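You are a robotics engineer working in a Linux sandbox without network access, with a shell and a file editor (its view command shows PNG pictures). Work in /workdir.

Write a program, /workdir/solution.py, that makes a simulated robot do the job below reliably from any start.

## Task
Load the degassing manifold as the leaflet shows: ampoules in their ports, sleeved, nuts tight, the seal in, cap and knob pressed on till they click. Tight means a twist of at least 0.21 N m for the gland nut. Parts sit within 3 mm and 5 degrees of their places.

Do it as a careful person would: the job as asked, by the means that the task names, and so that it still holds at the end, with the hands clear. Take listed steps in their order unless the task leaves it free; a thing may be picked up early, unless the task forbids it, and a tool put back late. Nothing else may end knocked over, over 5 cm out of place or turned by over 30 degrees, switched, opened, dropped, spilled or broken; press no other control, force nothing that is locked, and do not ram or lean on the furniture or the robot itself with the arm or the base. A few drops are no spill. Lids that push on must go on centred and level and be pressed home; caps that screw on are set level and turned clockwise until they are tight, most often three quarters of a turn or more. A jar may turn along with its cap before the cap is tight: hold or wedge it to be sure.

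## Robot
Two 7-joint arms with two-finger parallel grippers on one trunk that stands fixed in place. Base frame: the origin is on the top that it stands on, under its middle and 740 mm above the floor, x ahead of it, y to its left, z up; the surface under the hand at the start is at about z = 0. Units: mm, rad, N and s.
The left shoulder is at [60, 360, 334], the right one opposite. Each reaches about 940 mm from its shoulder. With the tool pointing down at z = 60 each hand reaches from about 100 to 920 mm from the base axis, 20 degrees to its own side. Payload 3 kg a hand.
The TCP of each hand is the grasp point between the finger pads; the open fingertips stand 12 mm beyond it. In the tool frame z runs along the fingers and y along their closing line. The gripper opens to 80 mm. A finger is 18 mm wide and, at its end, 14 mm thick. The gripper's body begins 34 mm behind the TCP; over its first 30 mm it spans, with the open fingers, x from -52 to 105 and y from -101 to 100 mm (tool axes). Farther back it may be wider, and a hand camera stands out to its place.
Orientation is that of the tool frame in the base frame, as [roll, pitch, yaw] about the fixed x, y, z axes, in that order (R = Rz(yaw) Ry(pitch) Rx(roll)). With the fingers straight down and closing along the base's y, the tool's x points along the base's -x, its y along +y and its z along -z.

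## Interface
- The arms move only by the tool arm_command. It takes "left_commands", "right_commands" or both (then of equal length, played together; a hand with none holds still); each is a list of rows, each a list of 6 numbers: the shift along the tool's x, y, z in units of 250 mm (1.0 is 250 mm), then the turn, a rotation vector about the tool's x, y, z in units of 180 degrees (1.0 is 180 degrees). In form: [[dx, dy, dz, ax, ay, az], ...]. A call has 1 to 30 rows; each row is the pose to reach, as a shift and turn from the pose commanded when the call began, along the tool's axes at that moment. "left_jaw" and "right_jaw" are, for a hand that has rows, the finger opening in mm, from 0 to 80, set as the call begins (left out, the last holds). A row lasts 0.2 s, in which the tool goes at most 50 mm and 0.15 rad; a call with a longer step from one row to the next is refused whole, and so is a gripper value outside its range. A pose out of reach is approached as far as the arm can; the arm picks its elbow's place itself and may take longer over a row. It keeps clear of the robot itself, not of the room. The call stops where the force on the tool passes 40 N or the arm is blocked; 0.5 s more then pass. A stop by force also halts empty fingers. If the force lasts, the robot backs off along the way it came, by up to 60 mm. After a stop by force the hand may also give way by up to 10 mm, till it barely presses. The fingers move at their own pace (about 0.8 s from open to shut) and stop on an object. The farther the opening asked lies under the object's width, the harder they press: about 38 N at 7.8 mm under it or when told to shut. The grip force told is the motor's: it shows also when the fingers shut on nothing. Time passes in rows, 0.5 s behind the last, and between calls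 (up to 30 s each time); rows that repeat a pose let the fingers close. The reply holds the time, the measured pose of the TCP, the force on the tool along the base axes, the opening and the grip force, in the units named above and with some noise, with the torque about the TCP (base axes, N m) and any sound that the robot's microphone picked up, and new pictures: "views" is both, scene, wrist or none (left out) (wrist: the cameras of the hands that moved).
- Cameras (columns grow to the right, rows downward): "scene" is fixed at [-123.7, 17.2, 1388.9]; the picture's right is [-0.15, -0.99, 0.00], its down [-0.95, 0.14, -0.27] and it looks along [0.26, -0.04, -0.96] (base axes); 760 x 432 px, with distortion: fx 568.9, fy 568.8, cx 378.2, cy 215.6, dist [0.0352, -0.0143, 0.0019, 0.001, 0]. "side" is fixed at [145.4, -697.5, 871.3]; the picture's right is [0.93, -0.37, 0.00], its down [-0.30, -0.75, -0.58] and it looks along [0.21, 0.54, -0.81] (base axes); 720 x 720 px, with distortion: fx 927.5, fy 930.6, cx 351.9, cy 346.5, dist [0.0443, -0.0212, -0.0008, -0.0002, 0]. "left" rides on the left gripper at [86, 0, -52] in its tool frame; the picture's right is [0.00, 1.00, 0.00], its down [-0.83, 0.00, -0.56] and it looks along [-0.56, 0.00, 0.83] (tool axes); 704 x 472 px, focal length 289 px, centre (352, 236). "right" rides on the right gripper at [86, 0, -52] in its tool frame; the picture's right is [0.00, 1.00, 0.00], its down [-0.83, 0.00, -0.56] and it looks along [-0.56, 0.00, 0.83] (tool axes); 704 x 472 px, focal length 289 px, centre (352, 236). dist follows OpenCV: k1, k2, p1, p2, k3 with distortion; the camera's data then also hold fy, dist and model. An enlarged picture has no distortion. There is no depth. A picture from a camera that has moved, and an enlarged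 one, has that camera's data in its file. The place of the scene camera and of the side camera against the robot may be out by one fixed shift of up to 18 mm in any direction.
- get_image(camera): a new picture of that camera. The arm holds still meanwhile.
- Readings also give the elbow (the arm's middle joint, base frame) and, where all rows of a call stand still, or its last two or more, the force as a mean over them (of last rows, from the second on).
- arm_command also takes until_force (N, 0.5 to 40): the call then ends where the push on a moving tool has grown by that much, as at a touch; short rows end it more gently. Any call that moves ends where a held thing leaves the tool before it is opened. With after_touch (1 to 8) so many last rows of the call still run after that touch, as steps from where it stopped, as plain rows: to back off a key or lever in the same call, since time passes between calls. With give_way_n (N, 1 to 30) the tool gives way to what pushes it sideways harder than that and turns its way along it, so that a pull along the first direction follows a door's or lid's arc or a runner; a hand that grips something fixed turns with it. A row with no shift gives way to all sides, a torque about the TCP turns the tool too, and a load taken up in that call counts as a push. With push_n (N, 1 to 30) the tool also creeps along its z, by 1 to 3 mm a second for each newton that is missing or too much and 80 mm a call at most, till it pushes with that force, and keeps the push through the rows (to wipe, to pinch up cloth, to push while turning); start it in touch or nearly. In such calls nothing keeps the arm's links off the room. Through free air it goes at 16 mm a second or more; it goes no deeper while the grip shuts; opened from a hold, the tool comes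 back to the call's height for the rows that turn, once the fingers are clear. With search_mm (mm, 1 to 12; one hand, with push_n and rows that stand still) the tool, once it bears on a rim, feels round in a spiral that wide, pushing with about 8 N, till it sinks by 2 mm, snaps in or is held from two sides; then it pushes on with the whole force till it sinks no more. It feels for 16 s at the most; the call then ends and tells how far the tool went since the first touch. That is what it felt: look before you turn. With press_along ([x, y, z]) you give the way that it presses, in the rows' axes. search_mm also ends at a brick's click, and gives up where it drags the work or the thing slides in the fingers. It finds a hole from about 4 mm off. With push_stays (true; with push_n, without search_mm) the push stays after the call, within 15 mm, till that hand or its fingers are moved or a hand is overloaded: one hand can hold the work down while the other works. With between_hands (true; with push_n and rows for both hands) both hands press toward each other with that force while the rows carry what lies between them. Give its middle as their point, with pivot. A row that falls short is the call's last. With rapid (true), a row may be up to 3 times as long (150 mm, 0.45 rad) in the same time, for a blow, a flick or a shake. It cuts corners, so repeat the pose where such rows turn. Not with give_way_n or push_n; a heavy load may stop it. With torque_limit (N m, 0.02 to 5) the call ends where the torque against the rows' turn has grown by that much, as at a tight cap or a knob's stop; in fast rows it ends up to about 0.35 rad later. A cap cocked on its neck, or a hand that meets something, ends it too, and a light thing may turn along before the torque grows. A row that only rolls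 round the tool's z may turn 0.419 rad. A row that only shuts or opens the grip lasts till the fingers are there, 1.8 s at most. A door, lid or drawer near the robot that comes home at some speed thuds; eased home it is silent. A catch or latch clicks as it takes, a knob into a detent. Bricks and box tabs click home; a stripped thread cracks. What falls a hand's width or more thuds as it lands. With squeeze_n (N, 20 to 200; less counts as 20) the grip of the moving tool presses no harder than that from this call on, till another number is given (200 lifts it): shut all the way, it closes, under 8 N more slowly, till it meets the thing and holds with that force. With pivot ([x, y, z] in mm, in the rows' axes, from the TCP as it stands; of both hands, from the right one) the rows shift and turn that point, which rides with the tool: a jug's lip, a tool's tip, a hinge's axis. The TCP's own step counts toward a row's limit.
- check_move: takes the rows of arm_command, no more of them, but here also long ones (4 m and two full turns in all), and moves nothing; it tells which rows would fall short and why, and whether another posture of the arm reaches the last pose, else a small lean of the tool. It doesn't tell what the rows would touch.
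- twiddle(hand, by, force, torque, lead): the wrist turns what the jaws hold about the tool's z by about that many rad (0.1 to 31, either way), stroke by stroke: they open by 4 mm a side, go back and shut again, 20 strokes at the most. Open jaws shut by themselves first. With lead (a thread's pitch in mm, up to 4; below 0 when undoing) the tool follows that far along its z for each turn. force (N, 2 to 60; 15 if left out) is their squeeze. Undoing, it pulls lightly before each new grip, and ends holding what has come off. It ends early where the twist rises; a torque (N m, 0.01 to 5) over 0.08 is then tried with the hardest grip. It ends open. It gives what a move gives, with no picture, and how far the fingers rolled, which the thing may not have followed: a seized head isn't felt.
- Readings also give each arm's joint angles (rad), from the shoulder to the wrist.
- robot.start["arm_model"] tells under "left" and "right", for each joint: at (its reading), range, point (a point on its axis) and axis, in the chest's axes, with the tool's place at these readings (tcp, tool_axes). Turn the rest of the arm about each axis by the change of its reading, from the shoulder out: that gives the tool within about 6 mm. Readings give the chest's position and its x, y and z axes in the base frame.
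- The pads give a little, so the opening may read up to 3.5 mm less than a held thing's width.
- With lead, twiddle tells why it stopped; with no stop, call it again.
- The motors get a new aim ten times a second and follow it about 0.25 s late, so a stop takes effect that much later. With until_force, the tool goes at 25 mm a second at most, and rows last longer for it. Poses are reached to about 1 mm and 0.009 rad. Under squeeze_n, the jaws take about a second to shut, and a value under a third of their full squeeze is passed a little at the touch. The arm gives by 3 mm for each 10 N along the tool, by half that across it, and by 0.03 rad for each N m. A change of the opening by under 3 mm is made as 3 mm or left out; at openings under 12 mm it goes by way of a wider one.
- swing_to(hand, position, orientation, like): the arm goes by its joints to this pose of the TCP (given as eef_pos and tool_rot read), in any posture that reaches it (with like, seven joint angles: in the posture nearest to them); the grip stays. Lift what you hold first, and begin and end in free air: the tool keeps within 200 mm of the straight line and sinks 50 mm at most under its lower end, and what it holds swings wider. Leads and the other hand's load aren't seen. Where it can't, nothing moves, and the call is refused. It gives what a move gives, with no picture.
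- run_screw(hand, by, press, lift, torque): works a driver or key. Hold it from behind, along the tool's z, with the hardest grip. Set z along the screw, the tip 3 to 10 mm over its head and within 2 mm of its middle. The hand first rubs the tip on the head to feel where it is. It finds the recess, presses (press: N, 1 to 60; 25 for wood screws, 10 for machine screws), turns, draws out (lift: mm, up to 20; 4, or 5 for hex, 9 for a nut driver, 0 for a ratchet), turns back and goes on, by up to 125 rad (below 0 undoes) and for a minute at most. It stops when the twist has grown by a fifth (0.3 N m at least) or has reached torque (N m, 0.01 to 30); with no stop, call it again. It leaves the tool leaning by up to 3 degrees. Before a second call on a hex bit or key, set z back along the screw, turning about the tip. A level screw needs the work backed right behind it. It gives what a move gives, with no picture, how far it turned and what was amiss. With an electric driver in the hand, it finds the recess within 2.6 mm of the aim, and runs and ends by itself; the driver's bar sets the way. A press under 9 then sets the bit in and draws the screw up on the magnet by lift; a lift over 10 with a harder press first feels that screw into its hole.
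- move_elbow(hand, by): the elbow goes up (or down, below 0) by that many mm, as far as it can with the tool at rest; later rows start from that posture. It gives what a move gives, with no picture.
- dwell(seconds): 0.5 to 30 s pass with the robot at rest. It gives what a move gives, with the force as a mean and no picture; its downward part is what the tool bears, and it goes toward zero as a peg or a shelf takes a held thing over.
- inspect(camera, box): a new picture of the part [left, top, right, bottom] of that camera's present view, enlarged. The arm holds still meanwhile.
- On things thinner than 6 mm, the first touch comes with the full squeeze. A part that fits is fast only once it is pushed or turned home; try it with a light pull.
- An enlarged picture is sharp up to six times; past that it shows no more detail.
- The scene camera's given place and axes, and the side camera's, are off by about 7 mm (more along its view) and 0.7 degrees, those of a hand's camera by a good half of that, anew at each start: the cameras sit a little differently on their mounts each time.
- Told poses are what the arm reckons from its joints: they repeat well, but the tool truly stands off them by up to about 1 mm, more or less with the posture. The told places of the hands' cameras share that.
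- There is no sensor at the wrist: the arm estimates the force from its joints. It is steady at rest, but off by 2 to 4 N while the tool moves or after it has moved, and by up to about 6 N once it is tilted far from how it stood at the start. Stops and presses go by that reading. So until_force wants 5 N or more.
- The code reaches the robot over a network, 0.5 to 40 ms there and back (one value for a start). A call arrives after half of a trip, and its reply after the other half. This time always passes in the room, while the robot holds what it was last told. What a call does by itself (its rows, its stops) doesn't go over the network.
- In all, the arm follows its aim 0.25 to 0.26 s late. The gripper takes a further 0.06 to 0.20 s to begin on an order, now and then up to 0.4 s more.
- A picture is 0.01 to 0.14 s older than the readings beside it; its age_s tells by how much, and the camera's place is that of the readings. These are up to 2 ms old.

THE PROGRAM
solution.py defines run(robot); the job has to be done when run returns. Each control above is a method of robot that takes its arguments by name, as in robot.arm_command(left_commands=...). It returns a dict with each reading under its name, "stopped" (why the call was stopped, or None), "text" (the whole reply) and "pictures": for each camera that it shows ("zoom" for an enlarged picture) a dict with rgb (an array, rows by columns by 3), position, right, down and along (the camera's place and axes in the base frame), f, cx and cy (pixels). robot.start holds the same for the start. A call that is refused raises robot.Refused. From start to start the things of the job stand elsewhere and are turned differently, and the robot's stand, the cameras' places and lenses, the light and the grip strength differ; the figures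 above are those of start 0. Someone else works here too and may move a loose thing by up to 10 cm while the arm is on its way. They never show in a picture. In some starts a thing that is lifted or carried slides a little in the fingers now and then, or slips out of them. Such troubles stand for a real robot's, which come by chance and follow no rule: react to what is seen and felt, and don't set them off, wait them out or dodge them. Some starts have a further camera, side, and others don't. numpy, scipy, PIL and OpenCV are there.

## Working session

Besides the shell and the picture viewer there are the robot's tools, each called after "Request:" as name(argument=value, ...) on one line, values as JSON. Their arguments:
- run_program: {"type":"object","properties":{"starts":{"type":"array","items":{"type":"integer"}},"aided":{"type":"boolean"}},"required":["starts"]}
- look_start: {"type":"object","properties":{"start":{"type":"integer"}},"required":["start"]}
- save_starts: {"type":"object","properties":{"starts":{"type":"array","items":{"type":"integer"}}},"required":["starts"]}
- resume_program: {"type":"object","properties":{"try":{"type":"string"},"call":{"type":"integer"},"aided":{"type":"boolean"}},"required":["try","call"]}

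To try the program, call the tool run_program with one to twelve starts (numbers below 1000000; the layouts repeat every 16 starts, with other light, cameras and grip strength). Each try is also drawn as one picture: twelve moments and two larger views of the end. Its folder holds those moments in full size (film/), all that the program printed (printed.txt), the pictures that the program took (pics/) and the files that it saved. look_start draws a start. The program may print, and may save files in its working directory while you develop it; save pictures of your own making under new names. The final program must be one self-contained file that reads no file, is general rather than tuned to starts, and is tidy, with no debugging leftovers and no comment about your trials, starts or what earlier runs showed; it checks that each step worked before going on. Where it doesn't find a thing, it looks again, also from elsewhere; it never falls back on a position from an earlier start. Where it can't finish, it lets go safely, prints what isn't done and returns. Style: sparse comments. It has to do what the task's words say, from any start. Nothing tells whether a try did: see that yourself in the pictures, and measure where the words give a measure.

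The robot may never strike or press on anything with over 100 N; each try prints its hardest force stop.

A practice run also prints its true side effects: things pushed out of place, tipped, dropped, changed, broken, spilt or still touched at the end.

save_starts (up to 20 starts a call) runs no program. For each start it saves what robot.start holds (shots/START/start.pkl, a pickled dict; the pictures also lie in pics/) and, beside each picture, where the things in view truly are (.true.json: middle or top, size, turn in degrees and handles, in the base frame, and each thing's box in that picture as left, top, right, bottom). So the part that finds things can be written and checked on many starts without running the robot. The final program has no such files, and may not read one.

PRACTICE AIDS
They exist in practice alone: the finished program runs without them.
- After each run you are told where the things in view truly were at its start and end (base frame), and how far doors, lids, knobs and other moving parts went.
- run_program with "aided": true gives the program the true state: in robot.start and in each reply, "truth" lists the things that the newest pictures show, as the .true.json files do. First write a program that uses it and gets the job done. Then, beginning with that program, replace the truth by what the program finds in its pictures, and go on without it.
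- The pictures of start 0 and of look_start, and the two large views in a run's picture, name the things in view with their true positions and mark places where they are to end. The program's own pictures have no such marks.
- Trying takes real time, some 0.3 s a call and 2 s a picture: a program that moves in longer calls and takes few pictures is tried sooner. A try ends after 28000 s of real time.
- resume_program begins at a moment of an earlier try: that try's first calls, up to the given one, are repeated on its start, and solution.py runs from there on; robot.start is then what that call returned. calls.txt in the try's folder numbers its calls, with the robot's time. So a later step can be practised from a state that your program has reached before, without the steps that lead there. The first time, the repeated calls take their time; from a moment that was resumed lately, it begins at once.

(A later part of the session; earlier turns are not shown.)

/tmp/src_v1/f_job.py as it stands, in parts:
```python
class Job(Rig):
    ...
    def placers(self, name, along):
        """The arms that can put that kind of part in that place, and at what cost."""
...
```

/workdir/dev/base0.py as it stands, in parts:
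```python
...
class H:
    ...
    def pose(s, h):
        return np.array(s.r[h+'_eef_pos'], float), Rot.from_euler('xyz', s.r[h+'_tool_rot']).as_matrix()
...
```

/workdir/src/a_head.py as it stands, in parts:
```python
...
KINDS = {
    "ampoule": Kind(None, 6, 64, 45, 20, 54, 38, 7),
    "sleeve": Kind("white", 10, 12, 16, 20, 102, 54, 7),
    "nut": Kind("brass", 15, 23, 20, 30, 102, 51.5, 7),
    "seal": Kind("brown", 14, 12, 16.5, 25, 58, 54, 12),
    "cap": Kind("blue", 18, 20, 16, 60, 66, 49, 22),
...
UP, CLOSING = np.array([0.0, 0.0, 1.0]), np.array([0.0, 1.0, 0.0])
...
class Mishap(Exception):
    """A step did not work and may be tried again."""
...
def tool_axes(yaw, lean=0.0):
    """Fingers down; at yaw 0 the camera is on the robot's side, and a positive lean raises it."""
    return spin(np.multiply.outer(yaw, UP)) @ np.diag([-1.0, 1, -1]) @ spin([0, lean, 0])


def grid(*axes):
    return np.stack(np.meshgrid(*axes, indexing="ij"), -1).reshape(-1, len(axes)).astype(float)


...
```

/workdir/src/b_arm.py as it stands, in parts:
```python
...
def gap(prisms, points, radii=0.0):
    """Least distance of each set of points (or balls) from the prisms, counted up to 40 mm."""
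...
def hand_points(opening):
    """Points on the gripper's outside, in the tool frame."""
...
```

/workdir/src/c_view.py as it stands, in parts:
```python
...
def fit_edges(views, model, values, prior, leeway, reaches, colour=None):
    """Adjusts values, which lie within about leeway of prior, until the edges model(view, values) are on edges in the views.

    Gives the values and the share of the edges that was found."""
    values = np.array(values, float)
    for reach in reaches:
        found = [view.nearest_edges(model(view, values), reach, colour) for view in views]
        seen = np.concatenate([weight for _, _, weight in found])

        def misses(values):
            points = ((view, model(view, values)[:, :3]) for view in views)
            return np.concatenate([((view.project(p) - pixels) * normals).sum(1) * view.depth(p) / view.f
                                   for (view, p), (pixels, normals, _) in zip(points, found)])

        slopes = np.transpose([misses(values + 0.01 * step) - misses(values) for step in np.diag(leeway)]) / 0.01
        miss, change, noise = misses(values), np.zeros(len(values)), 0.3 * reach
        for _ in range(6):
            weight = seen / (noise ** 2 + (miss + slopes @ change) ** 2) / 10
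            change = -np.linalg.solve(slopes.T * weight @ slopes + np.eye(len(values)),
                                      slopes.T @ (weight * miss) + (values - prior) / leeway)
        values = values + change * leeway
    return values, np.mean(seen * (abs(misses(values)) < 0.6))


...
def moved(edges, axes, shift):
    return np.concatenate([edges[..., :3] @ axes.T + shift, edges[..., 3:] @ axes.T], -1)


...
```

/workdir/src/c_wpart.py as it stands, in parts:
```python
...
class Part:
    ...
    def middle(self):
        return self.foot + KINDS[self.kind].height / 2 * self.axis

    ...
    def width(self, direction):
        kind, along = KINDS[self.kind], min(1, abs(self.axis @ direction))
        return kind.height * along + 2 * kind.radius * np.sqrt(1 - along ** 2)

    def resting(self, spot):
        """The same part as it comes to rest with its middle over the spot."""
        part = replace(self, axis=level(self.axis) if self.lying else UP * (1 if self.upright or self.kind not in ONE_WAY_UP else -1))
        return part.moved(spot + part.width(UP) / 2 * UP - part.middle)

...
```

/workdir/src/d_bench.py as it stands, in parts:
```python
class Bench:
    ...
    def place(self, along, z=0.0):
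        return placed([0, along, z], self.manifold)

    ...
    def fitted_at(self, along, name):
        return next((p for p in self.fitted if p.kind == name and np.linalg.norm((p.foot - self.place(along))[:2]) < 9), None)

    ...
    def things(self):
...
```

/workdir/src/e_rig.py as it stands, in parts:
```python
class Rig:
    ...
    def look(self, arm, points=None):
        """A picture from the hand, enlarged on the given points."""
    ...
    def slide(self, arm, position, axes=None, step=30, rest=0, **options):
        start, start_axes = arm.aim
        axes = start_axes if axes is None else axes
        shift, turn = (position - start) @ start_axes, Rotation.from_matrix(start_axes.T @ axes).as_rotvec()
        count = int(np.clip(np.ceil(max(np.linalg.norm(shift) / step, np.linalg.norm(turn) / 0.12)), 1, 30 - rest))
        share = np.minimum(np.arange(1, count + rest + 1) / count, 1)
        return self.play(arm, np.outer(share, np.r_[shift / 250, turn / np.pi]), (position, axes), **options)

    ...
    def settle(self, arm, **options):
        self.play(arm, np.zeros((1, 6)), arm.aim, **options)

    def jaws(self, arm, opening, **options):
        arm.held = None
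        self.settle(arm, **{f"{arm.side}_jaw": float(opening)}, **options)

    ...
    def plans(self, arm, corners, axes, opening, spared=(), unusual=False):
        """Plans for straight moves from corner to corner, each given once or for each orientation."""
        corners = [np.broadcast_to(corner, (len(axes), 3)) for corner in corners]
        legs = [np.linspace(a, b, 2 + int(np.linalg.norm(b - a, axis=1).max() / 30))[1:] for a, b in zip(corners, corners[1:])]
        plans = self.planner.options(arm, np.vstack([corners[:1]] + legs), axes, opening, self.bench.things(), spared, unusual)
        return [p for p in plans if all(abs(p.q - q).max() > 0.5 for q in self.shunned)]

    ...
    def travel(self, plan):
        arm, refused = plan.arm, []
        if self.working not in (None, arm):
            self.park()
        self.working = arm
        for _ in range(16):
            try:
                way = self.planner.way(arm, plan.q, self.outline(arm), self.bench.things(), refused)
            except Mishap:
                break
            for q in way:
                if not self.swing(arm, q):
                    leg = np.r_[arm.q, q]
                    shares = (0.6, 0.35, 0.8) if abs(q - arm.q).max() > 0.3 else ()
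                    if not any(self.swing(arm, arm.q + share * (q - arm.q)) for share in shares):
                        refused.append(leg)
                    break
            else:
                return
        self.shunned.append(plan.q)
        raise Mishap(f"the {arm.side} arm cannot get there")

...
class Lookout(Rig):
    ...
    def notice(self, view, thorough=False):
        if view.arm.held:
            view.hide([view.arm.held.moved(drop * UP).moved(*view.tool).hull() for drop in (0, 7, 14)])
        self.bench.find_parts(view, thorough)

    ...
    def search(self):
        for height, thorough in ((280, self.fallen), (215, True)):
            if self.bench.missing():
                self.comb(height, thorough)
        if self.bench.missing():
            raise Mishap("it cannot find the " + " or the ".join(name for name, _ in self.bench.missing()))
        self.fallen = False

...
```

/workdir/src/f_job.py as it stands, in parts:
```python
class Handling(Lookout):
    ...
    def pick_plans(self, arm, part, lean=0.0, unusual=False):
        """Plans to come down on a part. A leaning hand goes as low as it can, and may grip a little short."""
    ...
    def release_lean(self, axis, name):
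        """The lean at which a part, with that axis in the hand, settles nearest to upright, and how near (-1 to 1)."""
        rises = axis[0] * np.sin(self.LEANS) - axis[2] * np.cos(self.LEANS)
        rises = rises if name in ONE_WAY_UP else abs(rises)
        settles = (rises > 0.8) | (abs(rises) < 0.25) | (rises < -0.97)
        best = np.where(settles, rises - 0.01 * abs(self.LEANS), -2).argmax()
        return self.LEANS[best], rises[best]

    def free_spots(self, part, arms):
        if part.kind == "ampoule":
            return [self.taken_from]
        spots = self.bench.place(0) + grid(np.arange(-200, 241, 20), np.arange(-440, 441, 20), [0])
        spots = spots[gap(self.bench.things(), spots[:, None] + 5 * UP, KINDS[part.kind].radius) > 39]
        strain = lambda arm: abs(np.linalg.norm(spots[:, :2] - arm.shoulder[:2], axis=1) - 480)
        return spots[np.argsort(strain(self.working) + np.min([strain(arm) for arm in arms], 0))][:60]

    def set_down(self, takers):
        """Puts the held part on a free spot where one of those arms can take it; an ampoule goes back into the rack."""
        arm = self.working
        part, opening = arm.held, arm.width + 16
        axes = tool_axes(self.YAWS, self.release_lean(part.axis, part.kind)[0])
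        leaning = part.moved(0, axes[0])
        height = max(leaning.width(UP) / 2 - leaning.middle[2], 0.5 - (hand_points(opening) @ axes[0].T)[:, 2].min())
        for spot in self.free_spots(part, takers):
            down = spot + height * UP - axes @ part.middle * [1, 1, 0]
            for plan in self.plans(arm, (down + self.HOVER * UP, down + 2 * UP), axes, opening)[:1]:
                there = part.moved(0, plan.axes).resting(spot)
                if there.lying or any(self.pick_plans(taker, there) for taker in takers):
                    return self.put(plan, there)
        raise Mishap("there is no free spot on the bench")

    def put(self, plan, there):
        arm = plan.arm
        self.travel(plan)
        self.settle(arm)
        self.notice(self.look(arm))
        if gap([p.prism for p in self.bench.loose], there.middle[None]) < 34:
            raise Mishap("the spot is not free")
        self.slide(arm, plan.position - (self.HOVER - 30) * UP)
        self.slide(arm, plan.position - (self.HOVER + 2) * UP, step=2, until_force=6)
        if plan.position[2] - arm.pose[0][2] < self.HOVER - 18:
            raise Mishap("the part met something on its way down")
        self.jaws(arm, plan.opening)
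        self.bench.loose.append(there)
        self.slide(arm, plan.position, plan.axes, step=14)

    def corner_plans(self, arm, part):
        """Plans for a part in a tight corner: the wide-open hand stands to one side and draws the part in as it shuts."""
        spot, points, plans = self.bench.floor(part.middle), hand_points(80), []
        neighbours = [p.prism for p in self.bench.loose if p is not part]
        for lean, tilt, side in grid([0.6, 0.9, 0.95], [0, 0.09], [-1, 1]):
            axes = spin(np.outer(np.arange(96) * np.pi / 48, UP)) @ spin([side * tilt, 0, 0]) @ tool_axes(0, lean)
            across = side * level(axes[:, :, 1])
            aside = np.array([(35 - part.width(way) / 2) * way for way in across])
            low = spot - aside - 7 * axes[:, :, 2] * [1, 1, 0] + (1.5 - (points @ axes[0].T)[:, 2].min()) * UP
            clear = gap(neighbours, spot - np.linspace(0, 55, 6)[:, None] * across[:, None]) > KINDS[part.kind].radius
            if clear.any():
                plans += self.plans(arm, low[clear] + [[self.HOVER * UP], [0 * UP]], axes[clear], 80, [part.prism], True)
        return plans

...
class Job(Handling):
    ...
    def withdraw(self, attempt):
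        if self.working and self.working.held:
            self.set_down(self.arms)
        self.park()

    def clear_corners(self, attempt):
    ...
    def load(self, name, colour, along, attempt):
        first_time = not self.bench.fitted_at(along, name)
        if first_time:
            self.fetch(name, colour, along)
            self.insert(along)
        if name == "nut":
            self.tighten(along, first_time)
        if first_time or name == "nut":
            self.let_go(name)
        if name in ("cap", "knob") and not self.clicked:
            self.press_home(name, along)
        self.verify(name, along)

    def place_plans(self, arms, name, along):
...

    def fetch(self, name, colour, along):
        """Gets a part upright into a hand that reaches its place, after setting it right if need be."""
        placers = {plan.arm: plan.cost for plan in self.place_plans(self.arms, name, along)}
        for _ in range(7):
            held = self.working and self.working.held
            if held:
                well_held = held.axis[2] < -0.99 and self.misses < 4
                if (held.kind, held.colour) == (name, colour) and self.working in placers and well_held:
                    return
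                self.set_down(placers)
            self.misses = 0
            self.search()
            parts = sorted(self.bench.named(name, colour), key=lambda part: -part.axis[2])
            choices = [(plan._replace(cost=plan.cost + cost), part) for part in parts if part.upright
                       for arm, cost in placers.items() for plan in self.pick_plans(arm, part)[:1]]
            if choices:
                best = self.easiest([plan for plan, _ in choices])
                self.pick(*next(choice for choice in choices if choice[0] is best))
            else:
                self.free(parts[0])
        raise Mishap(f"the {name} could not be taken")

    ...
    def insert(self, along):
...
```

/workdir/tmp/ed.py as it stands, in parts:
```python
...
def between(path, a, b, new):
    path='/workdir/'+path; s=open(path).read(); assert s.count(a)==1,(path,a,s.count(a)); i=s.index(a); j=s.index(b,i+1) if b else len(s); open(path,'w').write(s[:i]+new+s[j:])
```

```bash
cd /workdir && python3 - <<'E'
import sys; sys.path.insert(0,'tmp'); from ed import *
sub('src/e_rig.py','        for _ in range(16):\n','        for _ in range(6):\n')
between('src/f_job.py','    def free_spots','    def corner_plans','''    def free_spots(self, part, arms):
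        """Clear spots of the bench: those first that are near, and at an easy reach for this arm and one of the others."""
        if part.kind == "ampoule":
            return [self.taken_from]
        spots = self.bench.place(0) + grid(np.arange(-200, 211, 25), np.arange(-400, 401, 25), [0])
        spots = spots[gap(self.bench.things(), spots[:, None] + 5 * UP, KINDS[part.kind].radius) > 39]
        distance = lambda point: np.linalg.norm((spots - point)[:, :2], axis=1)
        strain = lambda arm: np.maximum(abs(distance(arm.shoulder) - 490) - 60, 0)
        effort = strain(self.working) + np.min([strain(arm) for arm in arms], 0) + 0.2 * distance(self.working.pose[0])
        return spots[np.argsort(effort)][:70]

    def set_down(self, takers):
        """Puts the held part on a free spot where one of those arms can take it; an ampoule goes back into the rack."""
        arm, choices = self.working, []
        part, opening = arm.held, arm.width + 16
        axes = tool_axes(self.YAWS, self.release_lean(part.axis, part.kind)[0])
        leaning = part.moved(0, axes[0])
        height = max(leaning.width(UP) / 2 - leaning.middle[2] - 2, 1.1 - (hand_points(opening) @ axes[0].T)[:, 2].min())
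        for spot in self.free_spots(part, takers):
            down = spot + height * UP - axes @ part.middle * [1, 1, 0]
            for plan in self.plans(arm, (down + self.HOVER * UP, down + 2 * UP), axes, opening)[:1]:
                there = part.moved(0, plan.axes).resting(spot)
                costs = [taking.cost for taker in takers for taking in self.pick_plans(taker, there)]
                if costs or there.lying:
                    choices.append((plan.cost + 0.5 * min(costs, default=3) + 0.05 * len(choices), plan, there))
            if len(choices) == 8:
                break
        if not choices:
            raise Mishap("there is no free spot on the bench")
        self.put(*min(choices, key=lambda choice: choice[0])[1:])

    def put(self, plan, there):
        arm = plan.arm
        self.travel(plan)
        self.settle(arm)
        self.notice(self.look(arm))
        if gap([p.prism for p in self.bench.loose], there.middle[None]) < 34:
            raise Mishap("the spot is not free")
        self.slide(arm, plan.position - (self.HOVER - 30) * UP)
        self.slide(arm, plan.position - self.HOVER * UP, step=2, until_force=6)
        if plan.position[2] - arm.pose[0][2] < self.HOVER - 20:
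            raise Mishap("the part met something on its way down")
        self.jaws(arm, plan.opening)
        self.bench.loose.append(there)
        self.slide(arm, plan.position, plan.axes, step=14)

''')
sub('src/f_job.py','''            if self.working and self.working.held:
                self.set_down(self.arms)
            self.search()
''','''            held = self.working and self.working.held
            if held:
                self.set_down(self.placers(held.kind, next(along for name, _, along in self.to_do if name == held.kind)))
            self.search()
''')
sub('src/f_job.py','''    def fetch(self, name, colour, along):''','''    def placers(self, name, along):
        """The arms that reach a place, and how hard it is for each."""
        return {plan.arm: plan.cost for plan in self.place_plans(self.arms, name, along)}

    def fetch(self, name, colour, along):''')
sub('src/f_job.py','''        placers = {plan.arm: plan.cost for plan in self.place_plans(self.arms, name, along)}
''','''        placers = self.placers(name, along)
''')
sub('src/f_job.py','''        first_time = not self.bench.fitted_at(along, name)
''','''        self.fallen |= attempt > 1
        first_time = not self.bench.fitted_at(along, name)
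''')
E
grep -n "def recognise" -A14 src/d_bench.py; grep -n "for seed in" -A6 src/d_bench.py; ls dev tmp | tr '\n' ' '
```

```text
138:    def recognise(self, view, guesses, span):
139-        """Notes down the part, if one of the guesses fits the view within span of where it is."""
140-        part, score = match(view, guesses, (-span, span), (-span, span), (0, 0))
141-        if score < self.FAIR_MATCH or view.read(view.clear, view.project(part.hull())).mean() < 0.7:
142-            return None
143-        if part.kind != "ampoule" and gap(self.fixtures()[:-1], part.middle[None]) < 4:
144-            return None
145-        if part.lying:
146-            part = match(view, [part.turned(turn * UP) for turn in np.linspace(-0.2, 0.2, 7)], (-2, 2), (-2, 2), (0, 0))[0]
147-        part = adjust(view, part, (3, 3, 0, 0.1 * part.lying))
148-        self.loose = [p for p in self.loose if np.linalg.norm(p.middle - part.middle) > 17] + [part]
149-        return part
150-
151-    def locate(self, view, part, either_way=False):
152-        """Looks for a known part where it was. Forgets it if it is not there."""
189:        for seed in self.busy_spots(view, hiding):
190-            fallen = self.missing() if thorough else []
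191-            rough, score = match(view, self.guesses(seed, fallen), (-16, 16), (-16, 16), (0, 0))
192-            if score > 0:
193-                self.recognise(view, self.guesses(rough.focus, fallen), 10)
194-
195-    def busy_spots(self, view, hiding):
dev: aided.py base0.py build.sh kin0.py log.py logs.py mock.py mockall.sh mont.py probe1.py resume.py showlog.py vis0.py  tmp: R1.pkl R2.pkl a.png a0.png a0n.png a1.png a1n.png b.png b1.py b2.py d1.py dbg.py dr1.py dr2.py dr3.py dr4.py dr5.py e1.py e2.py e3.py e4.py e5.py e6.py e7.py e8.py e9.py ed.py g1.py g2.py g3.pkl g3.py hs.py hs0.png hs1.png hs2.png k1.py ko.py ko2.py ko2.txt ly.py m1.py m1.txt m2.py m3.py own.py pl.py rad.py sc0.png sc1.png sc2.png sc3.png sum.sh sw.py sw2.py sw3.py truth.py v1.py v10.py v11.py v12.py v12b.py v13.py v14.py v15.py v2.py v3.py v4.py v45.py v5.py v6.py v7.py v8.py v9.py 
```

```bash
cd /workdir && wc -l src/*.py dev/*.py && cat src/a_head.py && cat src/d_bench.py
```

```text
    89 src/a_head.py
   267 src/b_arm.py
   217 src/c_view.py
   136 src/c_wpart.py
   210 src/d_bench.py
   293 src/e_rig.py
   368 src/f_job.py
    73 dev/aided.py
    59 dev/base0.py
    42 dev/kin0.py
    53 dev/log.py
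    31 dev/logs.py
    80 dev/mock.py
    14 dev/mont.py
    33 dev/probe1.py
    26 dev/resume.py
    10 dev/showlog.py
    44 dev/vis0.py
  2045 total
"""Loads the degassing manifold as its leaflet shows, guided by the two hand cameras."""
from collections import namedtuple
from dataclasses import dataclass, replace

import cv2
import numpy as np
from scipy.sparse.csgraph import dijkstra
from scipy.spatial.transform import Rotation

# Sizes in mm. grip: TCP over the part's foot; entry and seat: its foot as it meets its place and when home.
Kind = namedtuple("Kind", "colour radius height grip squeeze entry seat push")
KINDS = {
    "ampoule": Kind(None, 6, 64, 45, 20, 54, 38, 7),
    "sleeve": Kind("white", 10, 12, 16, 20, 102, 54, 7),
    "nut": Kind("brass", 15, 23, 20, 30, 102, 51.5, 7),
    "seal": Kind("brown", 14, 12, 16.5, 25, 58, 54, 12),
    "cap": Kind("blue", 18, 20, 16, 60, 66, 49, 22),
    "knob": Kind("orange", 15, 18, 16, 60, 66, 54, 24),
}
# What shows of each kind, as radius and height from its foot up. Of an ampoule, that is its band.
PROFILES = {
    "ampoule": [(6.1, 36.9), (6.1, 58.2)],
    "sleeve": [(6.5, 0), (10, 0), (10, 12), (6.5, 12)],
    "nut": [(10.8, 0), (15, 0), (15.5, 23), (6.6, 23)],
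    "seal": [(14, 5.3), (14, 7.3), (13.3, 8.3), (7.5, 8.3), (7.5, 12.3), (4.9, 12.3)],
    "cap": [(15.5, 0), (18, 0), (18, 19), (17, 20), (0, 20)],
    "knob": [(4.5, 0.7), (15, 0.7), (15, 16.6), (13, 18.6), (0, 18.6)],
    "port": [(10.25, 38), (10.25, 54), (7, 54)],
    "gauge": [(15, 55), (15, 58), (8.7, 58)],
    "vent": [(12, 38), (12, 52), (4, 52), (4, 66), (0, 66)],
}
# Places along the manifold, from its middle.
PORTS = (93, 31, -31, -93)
GAUGE, VENT = 155, -155
FITTINGS = {**dict.fromkeys(PORTS, "port"), GAUGE: "gauge", VENT: "vent"}
LEAFLET_COLOURS = ("green", "red", "yellow", "blue")
STEPS = ([("ampoule", colour, along) for colour, along in zip(LEAFLET_COLOURS, PORTS)]
         + [(name, KINDS[name].colour, along) for name in ("sleeve", "nut") for along in PORTS]
         + [("seal", "brown", GAUGE), ("cap", "blue", GAUGE), ("knob", "orange", VENT)])
ONE_WAY_UP = ("nut", "cap", "knob")
NUT_HOME = 47.5
UP, CLOSING = np.array([0.0, 0.0, 1.0]), np.array([0.0, 1.0, 0.0])
CAMERA_PLACE = np.array([86.4, 0, -51.5])
CAMERA_AXES = np.array([[0, 1, 0], [-0.8274, 0, -0.5616], [-0.5616, 0, 0.8274]])


class Mishap(Exception):
    """A step did not work and may be tried again."""


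def unit(v):
    return v / np.linalg.norm(v, axis=-1, keepdims=True)


def level(v):
    return unit(v * [1, 1, 0])


def wrap(angle):
    return (angle + np.pi) % (2 * np.pi) - np.pi


def spin(rotvec):
    return Rotation.from_rotvec(rotvec).as_matrix()


def tool_axes(yaw, lean=0.0):
    """Fingers down; at yaw 0 the camera is on the robot's side, and a positive lean raises it."""
    return spin(np.multiply.outer(yaw, UP)) @ np.diag([-1.0, 1, -1]) @ spin([0, lean, 0])


def grid(*axes):
    return np.stack(np.meshgrid(*axes, indexing="ij"), -1).reshape(-1, len(axes)).astype(float)


def placed(points, pose):
    """Points of a thing that stands at pose (x, y, yaw), in the base frame."""
    return np.asarray(points, float) @ spin(pose[2] * UP).T + [pose[0], pose[1], 0]


def block(pose, half_x, half_y, top):
    return placed(grid([-half_x, half_x], [-half_y, half_y], [0, top]), pose)


def ring(radius, z, y=0.0, count=36):
    angle = np.arange(count) * 2 * np.pi / count
    return np.c_[radius * np.cos(angle), y + radius * np.sin(angle), np.full(count, z)]


class Bench:
    """What is known of the things on the bench, and how it is found in pictures."""

    HOLES = grid([0], [-63, -21, 21, 63], [0])
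    LEAFLET_FACE = np.array([[1, 0, 0], [0, 1, 0], [0.51, 0, 1]])
    FAIR_MATCH = 0.45

    def __init__(self, trunk_corners):
        self.trunk_corners = trunk_corners
        self.manifold = self.rack = self.leaflet = None
        self.loose, self.fitted = [], []

    def place(self, along, z=0.0):
        return placed([0, along, z], self.manifold)

    def floor(self, point):
        """The spot under a point that a part would rest on: on the bench, or on the manifold's plate."""
        x, y, _ = (point - self.place(0)) @ spin(self.manifold[2] * UP)
        return np.r_[point[:2], 10 if abs(x) < 50 and abs(y) < 200 else 0]

    def named(self, name, colour):
        return [p for p in self.loose if (p.kind, p.colour) == (name, colour)]

    def fitted_at(self, along, name):
        return next((p for p in self.fitted if p.kind == name and np.linalg.norm((p.foot - self.place(along))[:2]) < 9), None)

    def missing(self):
        known = [(p.kind, p.colour) for p in self.loose + self.fitted]
        wanted = [(name, colour) for name, colour, _ in STEPS]
        return [sort for sort in dict.fromkeys(wanted) if known.count(sort) < wanted.count(sort)]

    def on_manifold(self):
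        return [Part(name, None, self.place(along), UP) for along, name in FITTINGS.items()] + self.fitted

    def at(self, along):
        """The solids that stand at one place of the manifold."""
        x, y, _ = self.place(along)
        top, radius = {GAUGE: (58, 15), VENT: (66, 12)}.get(along, (54, 11))
        return [Prism(x, y, top, radius)] + [p.prism for p in self.fitted if np.hypot(*(p.foot[:2] - [x, y])) < 20]

    def fixtures(self):
        x, y, yaw = self.manifold
        return [Prism(x, y, 10, 0, 50, 200, yaw), Prism(x, y, 38, 0, 20, 180, yaw),
                Prism(*self.rack[:2], 26, 0, 19, 90, self.rack[2]), Prism(*self.rack[:2], 7, 0, 13, 114, self.rack[2]),
                Prism(*placed([96, 0, 0], self.leaflet)[:2], 275, 0, 106, 220, self.leaflet[2], 0.5)]

    def things(self):
        if self.manifold is None:
            return [Prism(650, 0, 330, 0, 400, 900)]
        x, y, _ = self.manifold
        # The room beside and behind the work is not looked at, so the arms stay out of it.
        beyond = [Prism(x + 500, y + side * 720, 420, 0, 400, 200) for side in (-1, 1)]
        beyond += [Prism(0, side * (max(side * y + 720, 520) + 200), 2000, 0, 2000, 200) for side in (-1, 1)]
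        beyond += [Prism(x + 580, y, 2000, 0, 200, 2000)]
        return self.fixtures() + beyond + [b for along in FITTINGS for b in self.at(along)] + [p.prism for p in self.loose]

    def extent(self, step):
        """The x and y values that the bench is searched over."""
        return np.arange(-110, self.leaflet[0] + 160, step), self.manifold[1] + np.arange(-560, 561, step)

    def find_fixtures(self, views):
        """Finds the manifold, the rack and the leaflet roughly, and tells whether all three were there."""
        border = lambda *size: frame(*size, step=20)[:, :3]
        face = lambda ys, zs: grid([0], ys, zs) @ self.LEAFLET_FACE
        yaws, ys, zs = np.linspace(-0.6, 0.6, 13), np.linspace(-200, 200, 11), np.linspace(20, 180, 5)
        plate = [("blue", border(43, 193, 10), 1), ("blue", border(58, 208, 0), -1), ("white", border(12, 170, 38), 0.5)]
        manifold, plate_fit = find_pattern(views, plate, np.arange(150, 600, 12), np.arange(-400, 401, 12), yaws)
        x, y, yaw = manifold
        beside = np.vstack([grid([-26, 26], np.linspace(-80, 80, 9), [12]), grid([-10, 0, 10], [-120, 120], [0])])
        rack = [("white", border(14, 85, 25), 1), ("white", beside, -1), ("blue", border(30, 100, 10), -1)]
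        rack, rack_fit = find_pattern(views, rack, x + np.arange(-200, 250, 8), y + np.arange(-200, 201, 8), yaw + yaws[3:-3])
        leaflet = [("white", np.vstack([face(ys, [8]), face([-204, 204], zs)]), 1),
                   ("white", np.vstack([face(ys, [0]) - [10, 0, 0], face([-220, 220], zs)]), -1)]
        leaflet, leaflet_fit = find_pattern(views, leaflet, x + np.arange(80, 350, 8), y + np.arange(-200, 201, 8), yaws[3:-3])
        if min(plate_fit / 2, rack_fit, leaflet_fit) > 0.3:
            self.manifold, self.rack, self.leaflet = manifold, rack, leaflet
        return self.manifold is not None

    def refine_fixtures(self, views):
        def refine(pose, edges, solid):
            pivot, shown = pose * [1, 1, 0], {}
            for view in views:
                shown[view] = found = view.unhidden(moved(edges, spin(pose[2] * UP), pivot))
                if solid:
                    found[:, 2] *= (np.cross(found[:, 3:], UP) * (view.position - found[:, :3])).sum(1) < 0
            shift, turn, _ = fit_pose(views, shown, pivot, np.array([10, 10, 0, 0.05]), (14, 8, 4, 3), "white")
            return pose + np.r_[shift[:2], turn]

        half_rack = np.vstack([line([18, -89, 25], [18, 89, 25]), line([12, 113, 3], [-12, 113, 3], 1)])
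        self.rack = refine(self.rack, np.vstack([half_rack, moved(half_rack, spin(np.pi * UP), 0)]), True)
        corners = np.array([[0, 210, 200], [0, 210, 0], [0, -210, 0], [0, -210, 200]]) @ self.LEAFLET_FACE
        self.leaflet = refine(self.leaflet, np.vstack([line(a, b) for a, b in zip(corners, corners[1:])]), False)

    def manifold_edges(self, view, hiding=()):
        """The edges of the manifold and its load that show in a view."""
        parts, hiding, edges = self.on_manifold(), list(hiding), []
        for part in sorted(parts, key=lambda p: np.linalg.norm(p.focus - view.position)):
            capped = any(p.kind in ("nut", "cap") and p is not part and np.linalg.norm((p.foot - part.foot)[:2]) < 9 for p in parts)
            if part.kind != "ampoule" and not capped:
                edges.append(view.unhidden(part.outline(view.position)[0], hiding))
            hiding.append(part.hull())
        for half_x, half_y, top in ((20, 180, 38), (50, 200, 10)):
            edges.append(view.unhidden(moved(frame(half_x, half_y, top), spin(self.manifold[2] * UP), self.place(0)), hiding))
            hiding.append(placed(grid([-half_x, half_x], [-half_y, half_y], [10, top]), self.manifold))
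        return np.vstack(edges)

    def fit_mount(self, views):
        """How a camera sits on its hand, from views of the manifold taken round the tool's axis. Sets the manifold right."""
        def model(view, values):
            view.correct(values[:6])
            return moved(edges[view], spin(values[8] * UP), np.r_[values[6:8], 0])

        prior = values = np.r_[np.zeros(6), self.manifold]
        leeway = np.array([4, 4, 4, 0.006, 0.006, 0.006, 10, 10, 0.05])
        for top, reaches, colour in ((11, (25, 15, 8, 5), "blue"), (39, (4, 3, 2), None), (99, (1.5, 1, 1), None)):
            back = spin(-self.manifold[2] * UP)
            edges = {view: moved(self.manifold_edges(view), back, -back @ self.place(0)) for view in views}
            edges = {view: found[found[:, 2] < top] for view, found in edges.items()}
            values, share = fit_edges(views, model, values, prior, leeway, reaches, colour)
            self.manifold = values[6:]
        if not share > 0.5:
            self.manifold = prior[6:]
            raise Mishap("the manifold is not seen clearly")
        return values[:6]

    def find_place(self, view, along, hiding):
        """Where a place of the manifold is, as this view and the arm's readings have it."""
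        edges = self.manifold_edges(view, hiding)
        shifts = grid(np.arange(-3, 3.1, 0.5), np.arange(-3, 3.1, 0.5), [0])
        rough = shifts[(view.support(edges, shifts).sum(1) - 0.3 * (shifts ** 2).sum(1)).argmax()]
        pivot = self.place(along) + rough
        edges = {view: edges + np.r_[rough, 0, 0, 0]}
        shift, _, share = fit_pose([view], edges, pivot, np.array([1.5, 1.5, 0.4, 0.01]), (1.5, 1, 0.7))
        if not share > 0.35:
            raise Mishap("its place is not seen clearly")
        return pivot + shift

    def recognise(self, view, guesses, span):
        """Notes down the part, if one of the guesses fits the view within span of where it is."""
        part, score = match(view, guesses, (-span, span), (-span, span), (0, 0))
        if score < self.FAIR_MATCH or view.read(view.clear, view.project(part.hull())).mean() < 0.7:
            return None
        if part.kind != "ampoule" and gap(self.fixtures()[:-1], part.middle[None]) < 4:
            return None
        if part.lying:
            part = match(view, [part.turned(turn * UP) for turn in np.linspace(-0.2, 0.2, 7)], (-2, 2), (-2, 2), (0, 0))[0]
        part = adjust(view, part, (3, 3, 0, 0.1 * part.lying))
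        self.loose = [p for p in self.loose if np.linalg.norm(p.middle - part.middle) > 17] + [part]
        return part

    def locate(self, view, part, either_way=False):
        """Looks for a known part where it was. Forgets it if it is not there."""
        self.loose.remove(part)
        return self.recognise(view, [part, part.flipped] if either_way and part.kind in ONE_WAY_UP else [part], 10)

    def guesses(self, spot, fallen):
        """The ways in which a part may stand over a spot, or one of the fallen sorts may have landed there."""
        parts = [Part(name, kind.colour, spot, UP) for name, kind in KINDS.items() if kind.colour]
        parts += [Part(name, colour, spot, -UP) for name, colour in fallen if name in ONE_WAY_UP]
        parts += [Part(name, colour, spot, axis) for name, colour in fallen if name not in ("ampoule", "seal") for axis in ring(1, 0, count=24)]
        floors = {self.floor(spot + step)[2] if fallen else 0 for step in ring(15, 0, count=4)}
        parts = [part.resting(np.r_[spot[:2], z]) for part in parts for z in floors]
        return [part.moved((spot - part.focus) * [1, 1, 0]) for part in parts]

    def solids(self):
        """The corners of what may hide a loose part."""
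        leaflet = placed(grid([0, 190], [-210, 210], [0, 265]) @ self.LEAFLET_FACE, self.leaflet)
        rack = [block(self.rack, 18, 89, 25), block(self.rack, 12, 113, 5)]
        return [*self.trunk_corners, leaflet, *rack, block(self.manifold, 20, 180, 38), *(p.hull() for p in self.on_manifold())]

    def in_sight(self, view, spots, scale):
        hidden = np.maximum(view.cover(self.solids(), 2), cv2.dilate(1 - view.clear, np.ones((25, 25))))
        return view.shows_well(spots, scale) & (view.read(hidden, view.project(spots)) < 0.5)

    def find_parts(self, view, thorough=False):
        """Brings the loose parts up to date from a view. A thorough look also finds those that have fallen."""
        hiding = self.solids()
        hidden = view.cover(hiding, 2)
        for part in list(self.loose):
            spot = part.middle * [1, 1, 0]
            if part in self.loose and view.shows_well(part.hull()).all() and not view.read(hidden, view.project(spot)):
                self.locate(view, part)
        for hole in placed(self.HOLES, self.rack):
            colours = [colour for name, colour in self.missing() if name == "ampoule"]
            if colours and view.shows_well(hole + 45 * UP) and gap([p.prism for p in self.loose], hole[None]) > 3:
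                self.recognise(view, [Part("ampoule", colour, hole, UP) for colour in LEAFLET_COLOURS], 7)
        if not thorough:
            hiding.append(block(self.manifold, 50, 200, 10))
        for seed in self.busy_spots(view, hiding):
            fallen = self.missing() if thorough else []
            rough, score = match(view, self.guesses(seed, fallen), (-16, 16), (-16, 16), (0, 0))
            if score > 0:
                self.recognise(view, self.guesses(rough.focus, fallen), 10)

    def busy_spots(self, view, hiding):
        """Spots of the bench, one after the other, where the view has edges that nothing known accounts for."""
        xs, ys = self.extent(3)
        spots = grid(xs, ys, [12])
        pixels, weight = view.project(spots), view.shows_well(spots) * view.scale(spots)
        edges = cv2.GaussianBlur(ramp(view.edge_maps().max(0), 0.5, 1), (0, 0), 1.5) * (1 - view.cover(hiding, 3))
        for _ in range(60):
            unknown = edges * (1 - view.cover([p.hull() for p in self.loose], 5))
            busy = cv2.GaussianBlur((view.read(unknown, pixels) * weight).reshape(len(xs), -1), (0, 0), 3.5)
            if busy.max() < 0.07:
                return
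            spot = spots[busy.argmax()]
            weight = weight * (np.linalg.norm(spots - spot, axis=1) > 18)
            yield spot
```

```bash
cd /workdir && cat src/e_rig.py
```

```text
class Rig:
    """The robot's moves and pictures, among the things known to stand on the bench."""

    YAWS = np.arange(24) * np.pi / 12

    def __init__(self, robot):
        self.robot = robot
        self.arms = [Arm(robot.start, side) for side in ("left", "right")]
        self.planner = Planner(self.arms)
        self.bench = Bench(self.planner.trunk_corners)
        self.working = None
        self.shunned = []
        self.lost_at = np.zeros(3)
        self.clicked = self.fallen = False

    def persist(self, action, *arguments, tries=5):
        for attempt in range(tries):
            try:
                self.rise()
                return action(*arguments, attempt)
            except (Mishap, self.robot.Refused) as problem:
                trouble = problem
                self.note("MISHAP", action.__name__, attempt, problem)
        raise Mishap(trouble)

    def call(self, name, **arguments):
        reply = getattr(self.robot, name)(**arguments)
        for arm in self.arms:
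            arm.read(reply)
        self.clicked |= "snap" in reply["text"]
        return reply

    def look(self, arm, points=None):
        """A picture from the hand, enlarged on the given points."""
        if points is None:
            return View(self.robot.get_image(camera=arm.side)["pictures"][arm.side], arm)
        sample = self.robot.start["pictures"][arm.side]
        size = np.array(np.shape(sample["rgb"])[1::-1])
        tcp, axes = arm.pose
        local = ((points - tcp) @ axes - CAMERA_PLACE - arm.mount[:3]) @ CAMERA_AXES.T
        pixels = np.clip(sample["f"] * local[:, :2] / np.maximum(local[:, 2:], 1) + size / 2, 0, size)
        low, high = pixels.min(0), pixels.max(0)
        half = size / 2 * np.clip(((high - low) / size).max(), 0.2, 1)
        middle = np.clip((low + high) / 2, half, size - half)
        box = [int(round(v)) for v in (*(middle - half), *(middle + half))]
        return View(self.robot.inspect(camera=arm.side, box=box)["pictures"]["zoom"], arm)

    def play(self, arm, rows, end, **options):
        """Runs rows that lead to the pose end, and tells whether the touch that was asked for stopped them."""
        reply = self.call("arm_command", **{f"{arm.side}_commands": np.array(rows).tolist()}, **options)
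        short = "out of reach" in reply["text"]
        guided = any(name in options for name in ("until_force", "torque_limit", "push_n"))
        arm.aim = arm.pose if reply["stopped"] or short or "push_n" in options else end
        self.check_grip(arm, reply)
        if short or (reply["stopped"] and not guided):
            self.shunned.append(arm.q)
            raise Mishap(f"the {arm.side} arm was held up")
        return bool(reply["stopped"])

    def slide(self, arm, position, axes=None, step=30, rest=0, **options):
        start, start_axes = arm.aim
        axes = start_axes if axes is None else axes
        shift, turn = (position - start) @ start_axes, Rotation.from_matrix(start_axes.T @ axes).as_rotvec()
        count = int(np.clip(np.ceil(max(np.linalg.norm(shift) / step, np.linalg.norm(turn) / 0.12)), 1, 30 - rest))
        share = np.minimum(np.arange(1, count + rest + 1) / count, 1)
        return self.play(arm, np.outer(share, np.r_[shift / 250, turn / np.pi]), (position, axes), **options)

    def to_height(self, arm, z, **options):
        return self.slide(arm, np.r_[arm.aim[0][:2], z], **options)

    def roll(self, arm, angle, step=0.41, rest=0, **options):
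        """Turns the tool about its own axis; with the fingers down, a positive angle is clockwise."""
        count = max(1, int(np.ceil(abs(angle) / step)))
        share = np.minimum(np.arange(1, count + rest + 1) / count, 1)
        end = arm.aim[0], arm.aim[1] @ spin(angle * UP)
        return self.play(arm, np.outer(share, [0, 0, 0, 0, 0, angle / np.pi]), end, **options)

    def settle(self, arm, **options):
        self.play(arm, np.zeros((1, 6)), arm.aim, **options)

    def jaws(self, arm, opening, **options):
        arm.held = None
        self.settle(arm, **{f"{arm.side}_jaw": float(opening)}, **options)

    def grip(self, arm, width, squeeze):
        """Shuts the fingers and tells whether they hold something that wide."""
        self.jaws(arm, 0, squeeze_n=squeeze)
        for _ in range(3):
            before = arm.width
            self.settle(arm)
            if abs(arm.width - before) < 0.8:
                break
        return -3.5 < arm.width - width < 2

    def check_grip(self, arm, reply):
        if arm.held and "left the tool" in reply["text"]:
            self.call("dwell", seconds=1)
        if arm.held and arm.width < arm.held.width(CLOSING) - 5:
            arm.held, self.lost_at, self.fallen = None, arm.pose[0], True
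            raise Mishap("the part slipped out of the fingers")

    def outline(self, arm):
        """Points on the hand and on what it holds, with room for that to slide."""
        points = hand_points(arm.width)
        return np.vstack([points, arm.held.hull(), arm.held.hull() + 14 * UP]) if arm.held else points

    def plans(self, arm, corners, axes, opening, spared=(), unusual=False):
        """Plans for straight moves from corner to corner, each given once or for each orientation."""
        corners = [np.broadcast_to(corner, (len(axes), 3)) for corner in corners]
        legs = [np.linspace(a, b, 2 + int(np.linalg.norm(b - a, axis=1).max() / 30))[1:] for a, b in zip(corners, corners[1:])]
        plans = self.planner.options(arm, np.vstack([corners[:1]] + legs), axes, opening, self.bench.things(), spared, unusual)
        return [p for p in plans if all(abs(p.q - q).max() > 0.5 for q in self.shunned)]

    def easiest(self, plans):
        return min(plans, key=lambda plan: plan.cost + (plan.arm is not self.working))

    def travel(self, plan):
        arm, refused = plan.arm, []
        if self.working not in (None, arm):
            self.park()
        self.working = arm
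        for _ in range(6):
            try:
                way = self.planner.way(arm, plan.q, self.outline(arm), self.bench.things(), refused)
            except Mishap:
                break
            for q in way:
                if not self.swing(arm, q):
                    leg = np.r_[arm.q, q]
                    shares = (0.6, 0.35, 0.8) if abs(q - arm.q).max() > 0.3 else ()
                    if not any(self.swing(arm, arm.q + share * (q - arm.q)) for share in shares):
                        refused.append(leg)
                    break
            else:
                return
        self.shunned.append(plan.q)
        raise Mishap(f"the {arm.side} arm cannot get there")

    def swing(self, arm, q):
        """Goes to a posture, and tells whether the robot took the order."""
        position, axes = (v[0] for v in arm.forward(q[None]))
        try:
            reply = self.call("swing_to", hand=arm.side, position=position.tolist(), like=q.tolist(),
                              orientation=Rotation.from_matrix(axes).as_euler("xyz").tolist())
        except self.robot.Refused:
            return False
        arm.aim = arm.pose if reply["stopped"] else (position, axes)
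        self.check_grip(arm, reply)
        if reply["stopped"]:
            raise Mishap(f"the {arm.side} arm was held up")
        return True

    def rise(self):
        """Takes the working hand straight up until it is free to travel."""
        arm = self.working
        if arm and self.bench.manifold is not None:
            position, axes = arm.aim
            heights = position + grid([0], [0], np.arange(0, 101, 10))
            room = self.planner.hand_room(heights, axes[None], self.outline(arm), self.bench.things(), TRAVEL)
            if room[0] < -3:
                self.slide(arm, heights[np.minimum(room, 0).argmax()], step=12)

    def park(self):
        if self.working:
            self.travel(self.working.parking)
            self.working = None

    def roll_range(self, arm, opening, spared=()):
        """How far the tool can turn back and on about its axis where it stands."""
        position, axes = arm.aim
        things = self.bench.things()
        others = [b for b in things if b not in spared]
        limits = []
        for step in (-0.1, 0.1):
            turned = axes @ spin(np.outer(np.arange(1, 56) * step, UP))
            q = arm.q + np.outer(np.arange(1, 56) * step * np.sign(arm.axes[6] @ arm.tool[:, 2]), np.eye(7)[6])
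            room = self.planner.hand_room(position[None], turned, hand_points(opening), others, (1, 1))
            free = (room > 0) & (self.planner.arm_room(arm, q, things) > -3)
            free &= np.minimum(q[:, 6] - arm.low[6], arm.high[6] - q[:, 6]) > 0.5
            free[:np.argmax(free[:8])] = True
            limits.append(step * np.argmin(np.r_[free, False]))
        return limits


class Lookout(Rig):
    """Finds the things on the bench."""

    def hover(self, arms, positions, axes):
        """Takes a hand to whichever of the poses is easiest, and gives its arm."""
        plans = [plan for arm in arms for plan in self.plans(arm, [positions], axes, arm.width)[:1]]
        if not plans:
            raise Mishap("there is no place to look from")
        self.travel(self.easiest(plans))
        self.settle(self.working)
        return self.working

    def survey(self):
        for arm in self.arms:
            self.to_height(arm, 410, step=45)
        wide, close, manifolds = self.persist(self.overlook), [], []
        for arm in self.arms[::-1]:
            self.persist(self.calibrate, arm)
            manifolds.append(self.bench.manifold)
            close += self.persist(self.scan, arm)
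        for view in wide:
            view.correct(view.arm.mount)
        self.bench.manifold = np.mean(manifolds, 0)
        self.bench.refine_fixtures(wide)
        for view in close:
            self.notice(view)
        self.lost_at = self.bench.place(0)
        self.persist(lambda attempt: self.comb(280, False, close))

    def overlook(self, attempt):
        views = []
        for arm in self.arms:
            position = [330 + 50 * attempt, arm.sign * (200 + 80 * (attempt % 2)), 420 + 15 * attempt]
            self.hover([arm], position, tool_axes(np.zeros(1), 0.4))
            picture = self.robot.get_image(camera=arm.side)["pictures"][arm.side]
            arm.cast = colour_cast(picture)
            views.append(View(picture, arm))
        if not self.bench.find_fixtures(views):
            raise Mishap("the manifold, its rack and its leaflet are not all in sight")
        return views

    def calibrate(self, arm, attempt):
        spots = placed(grid([0, 30], np.linspace(-60, 60, 5) * (1 + attempt % 3), [150]), self.bench.manifold)
        self.hover([arm], np.repeat(spots, 8, 0), tool_axes(np.tile(self.YAWS[::3], 10)))
        self.shunned = [arm.q]
        back, on = self.roll_range(arm, arm.width)
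        views = []
        for angle in (back, (on - back) / 2, (on - back) / 2):
            self.roll(arm, angle, rest=2)
            views.append(self.look(arm))
        arm.mount = self.bench.fit_mount(views)
        self.shunned = []

    def scan(self, arm, attempt):
        """Pictures of one side of the bench."""
        x, y, _ = self.bench.manifold
        spots = grid(x + np.array([-20, 20, 60]), y + arm.sign * np.array([100, 170]), [340 + 20 * attempt])
        self.hover([arm], spots, tool_axes(np.zeros(6), 0.35))
        return [self.look(arm, grid(xs, y + arm.sign * np.array([-40, 470]), [0])) for xs in ((20, x + 30), (x - 30, x + 280))]

    def notice(self, view, thorough=False):
        if view.arm.held:
            view.hide([view.arm.held.moved(drop * UP).moved(*view.tool).hull() for drop in (0, 7, 14)])
        self.bench.find_parts(view, thorough)

    def gaze(self, spot, height):
        """A picture from over the spot, or from as near to that as a hand can go; None if none can."""
        axes = np.tile(tool_axes(self.YAWS[::2] + np.random.uniform(0, 0.5), 0.4), (6, 1, 1))
        for offset in (20, 70, 130):
            eyes = np.repeat(spot * [1, 1, 0] + ring(offset, height, count=6), 12, 0)
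            try:
                return self.look(self.hover(self.arms, eyes - axes @ CAMERA_PLACE, axes))
            except Mishap:
                self.rise()

    def comb(self, height, thorough, views=()):
        """Looks at what the views leave unseen, from where a part was last known outward, until none is missing."""
        spots, scale = grid(*self.bench.extent(20), [12]), 175 / height
        spots = spots[gap(self.bench.fixtures()[1:] + self.planner.trunk, spots[:, None] - 9 * UP) > 9]
        spots = spots[np.linalg.norm((spots - self.lost_at)[:, :2], axis=1).argsort()]
        for view in views:
            spots = spots[~self.bench.in_sight(view, spots, scale)]
        while len(spots) and self.bench.missing():
            apart = np.linalg.norm(spots - spots[0], axis=1)
            view = self.gaze(spots[apart < height - 140].mean(0), height)
            spots = spots[apart > (45 if view else 110)]
            if view:
                self.notice(view, thorough)
                spots = spots[~self.bench.in_sight(view, spots, scale)]
                for part in [p for p in self.bench.loose if not p.upright]:
                    self.look_again(part)

    def search(self):
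        for height, thorough in ((280, self.fallen), (215, True)):
            if self.bench.missing():
                self.comb(height, thorough)
        if self.bench.missing():
            raise Mishap("it cannot find the " + " or the ".join(name for name, _ in self.bench.missing()))
        self.fallen = False

    def look_again(self, part):
        """Takes a closer look at a part, and forgets it if it is not there."""
        view = self.gaze(part.middle, 190)
        if part in self.bench.loose:
            self.bench.loose.remove(part)
            if view:
                self.bench.recognise(view, self.bench.guesses(part.focus, [(part.kind, part.colour)]), 8)
```

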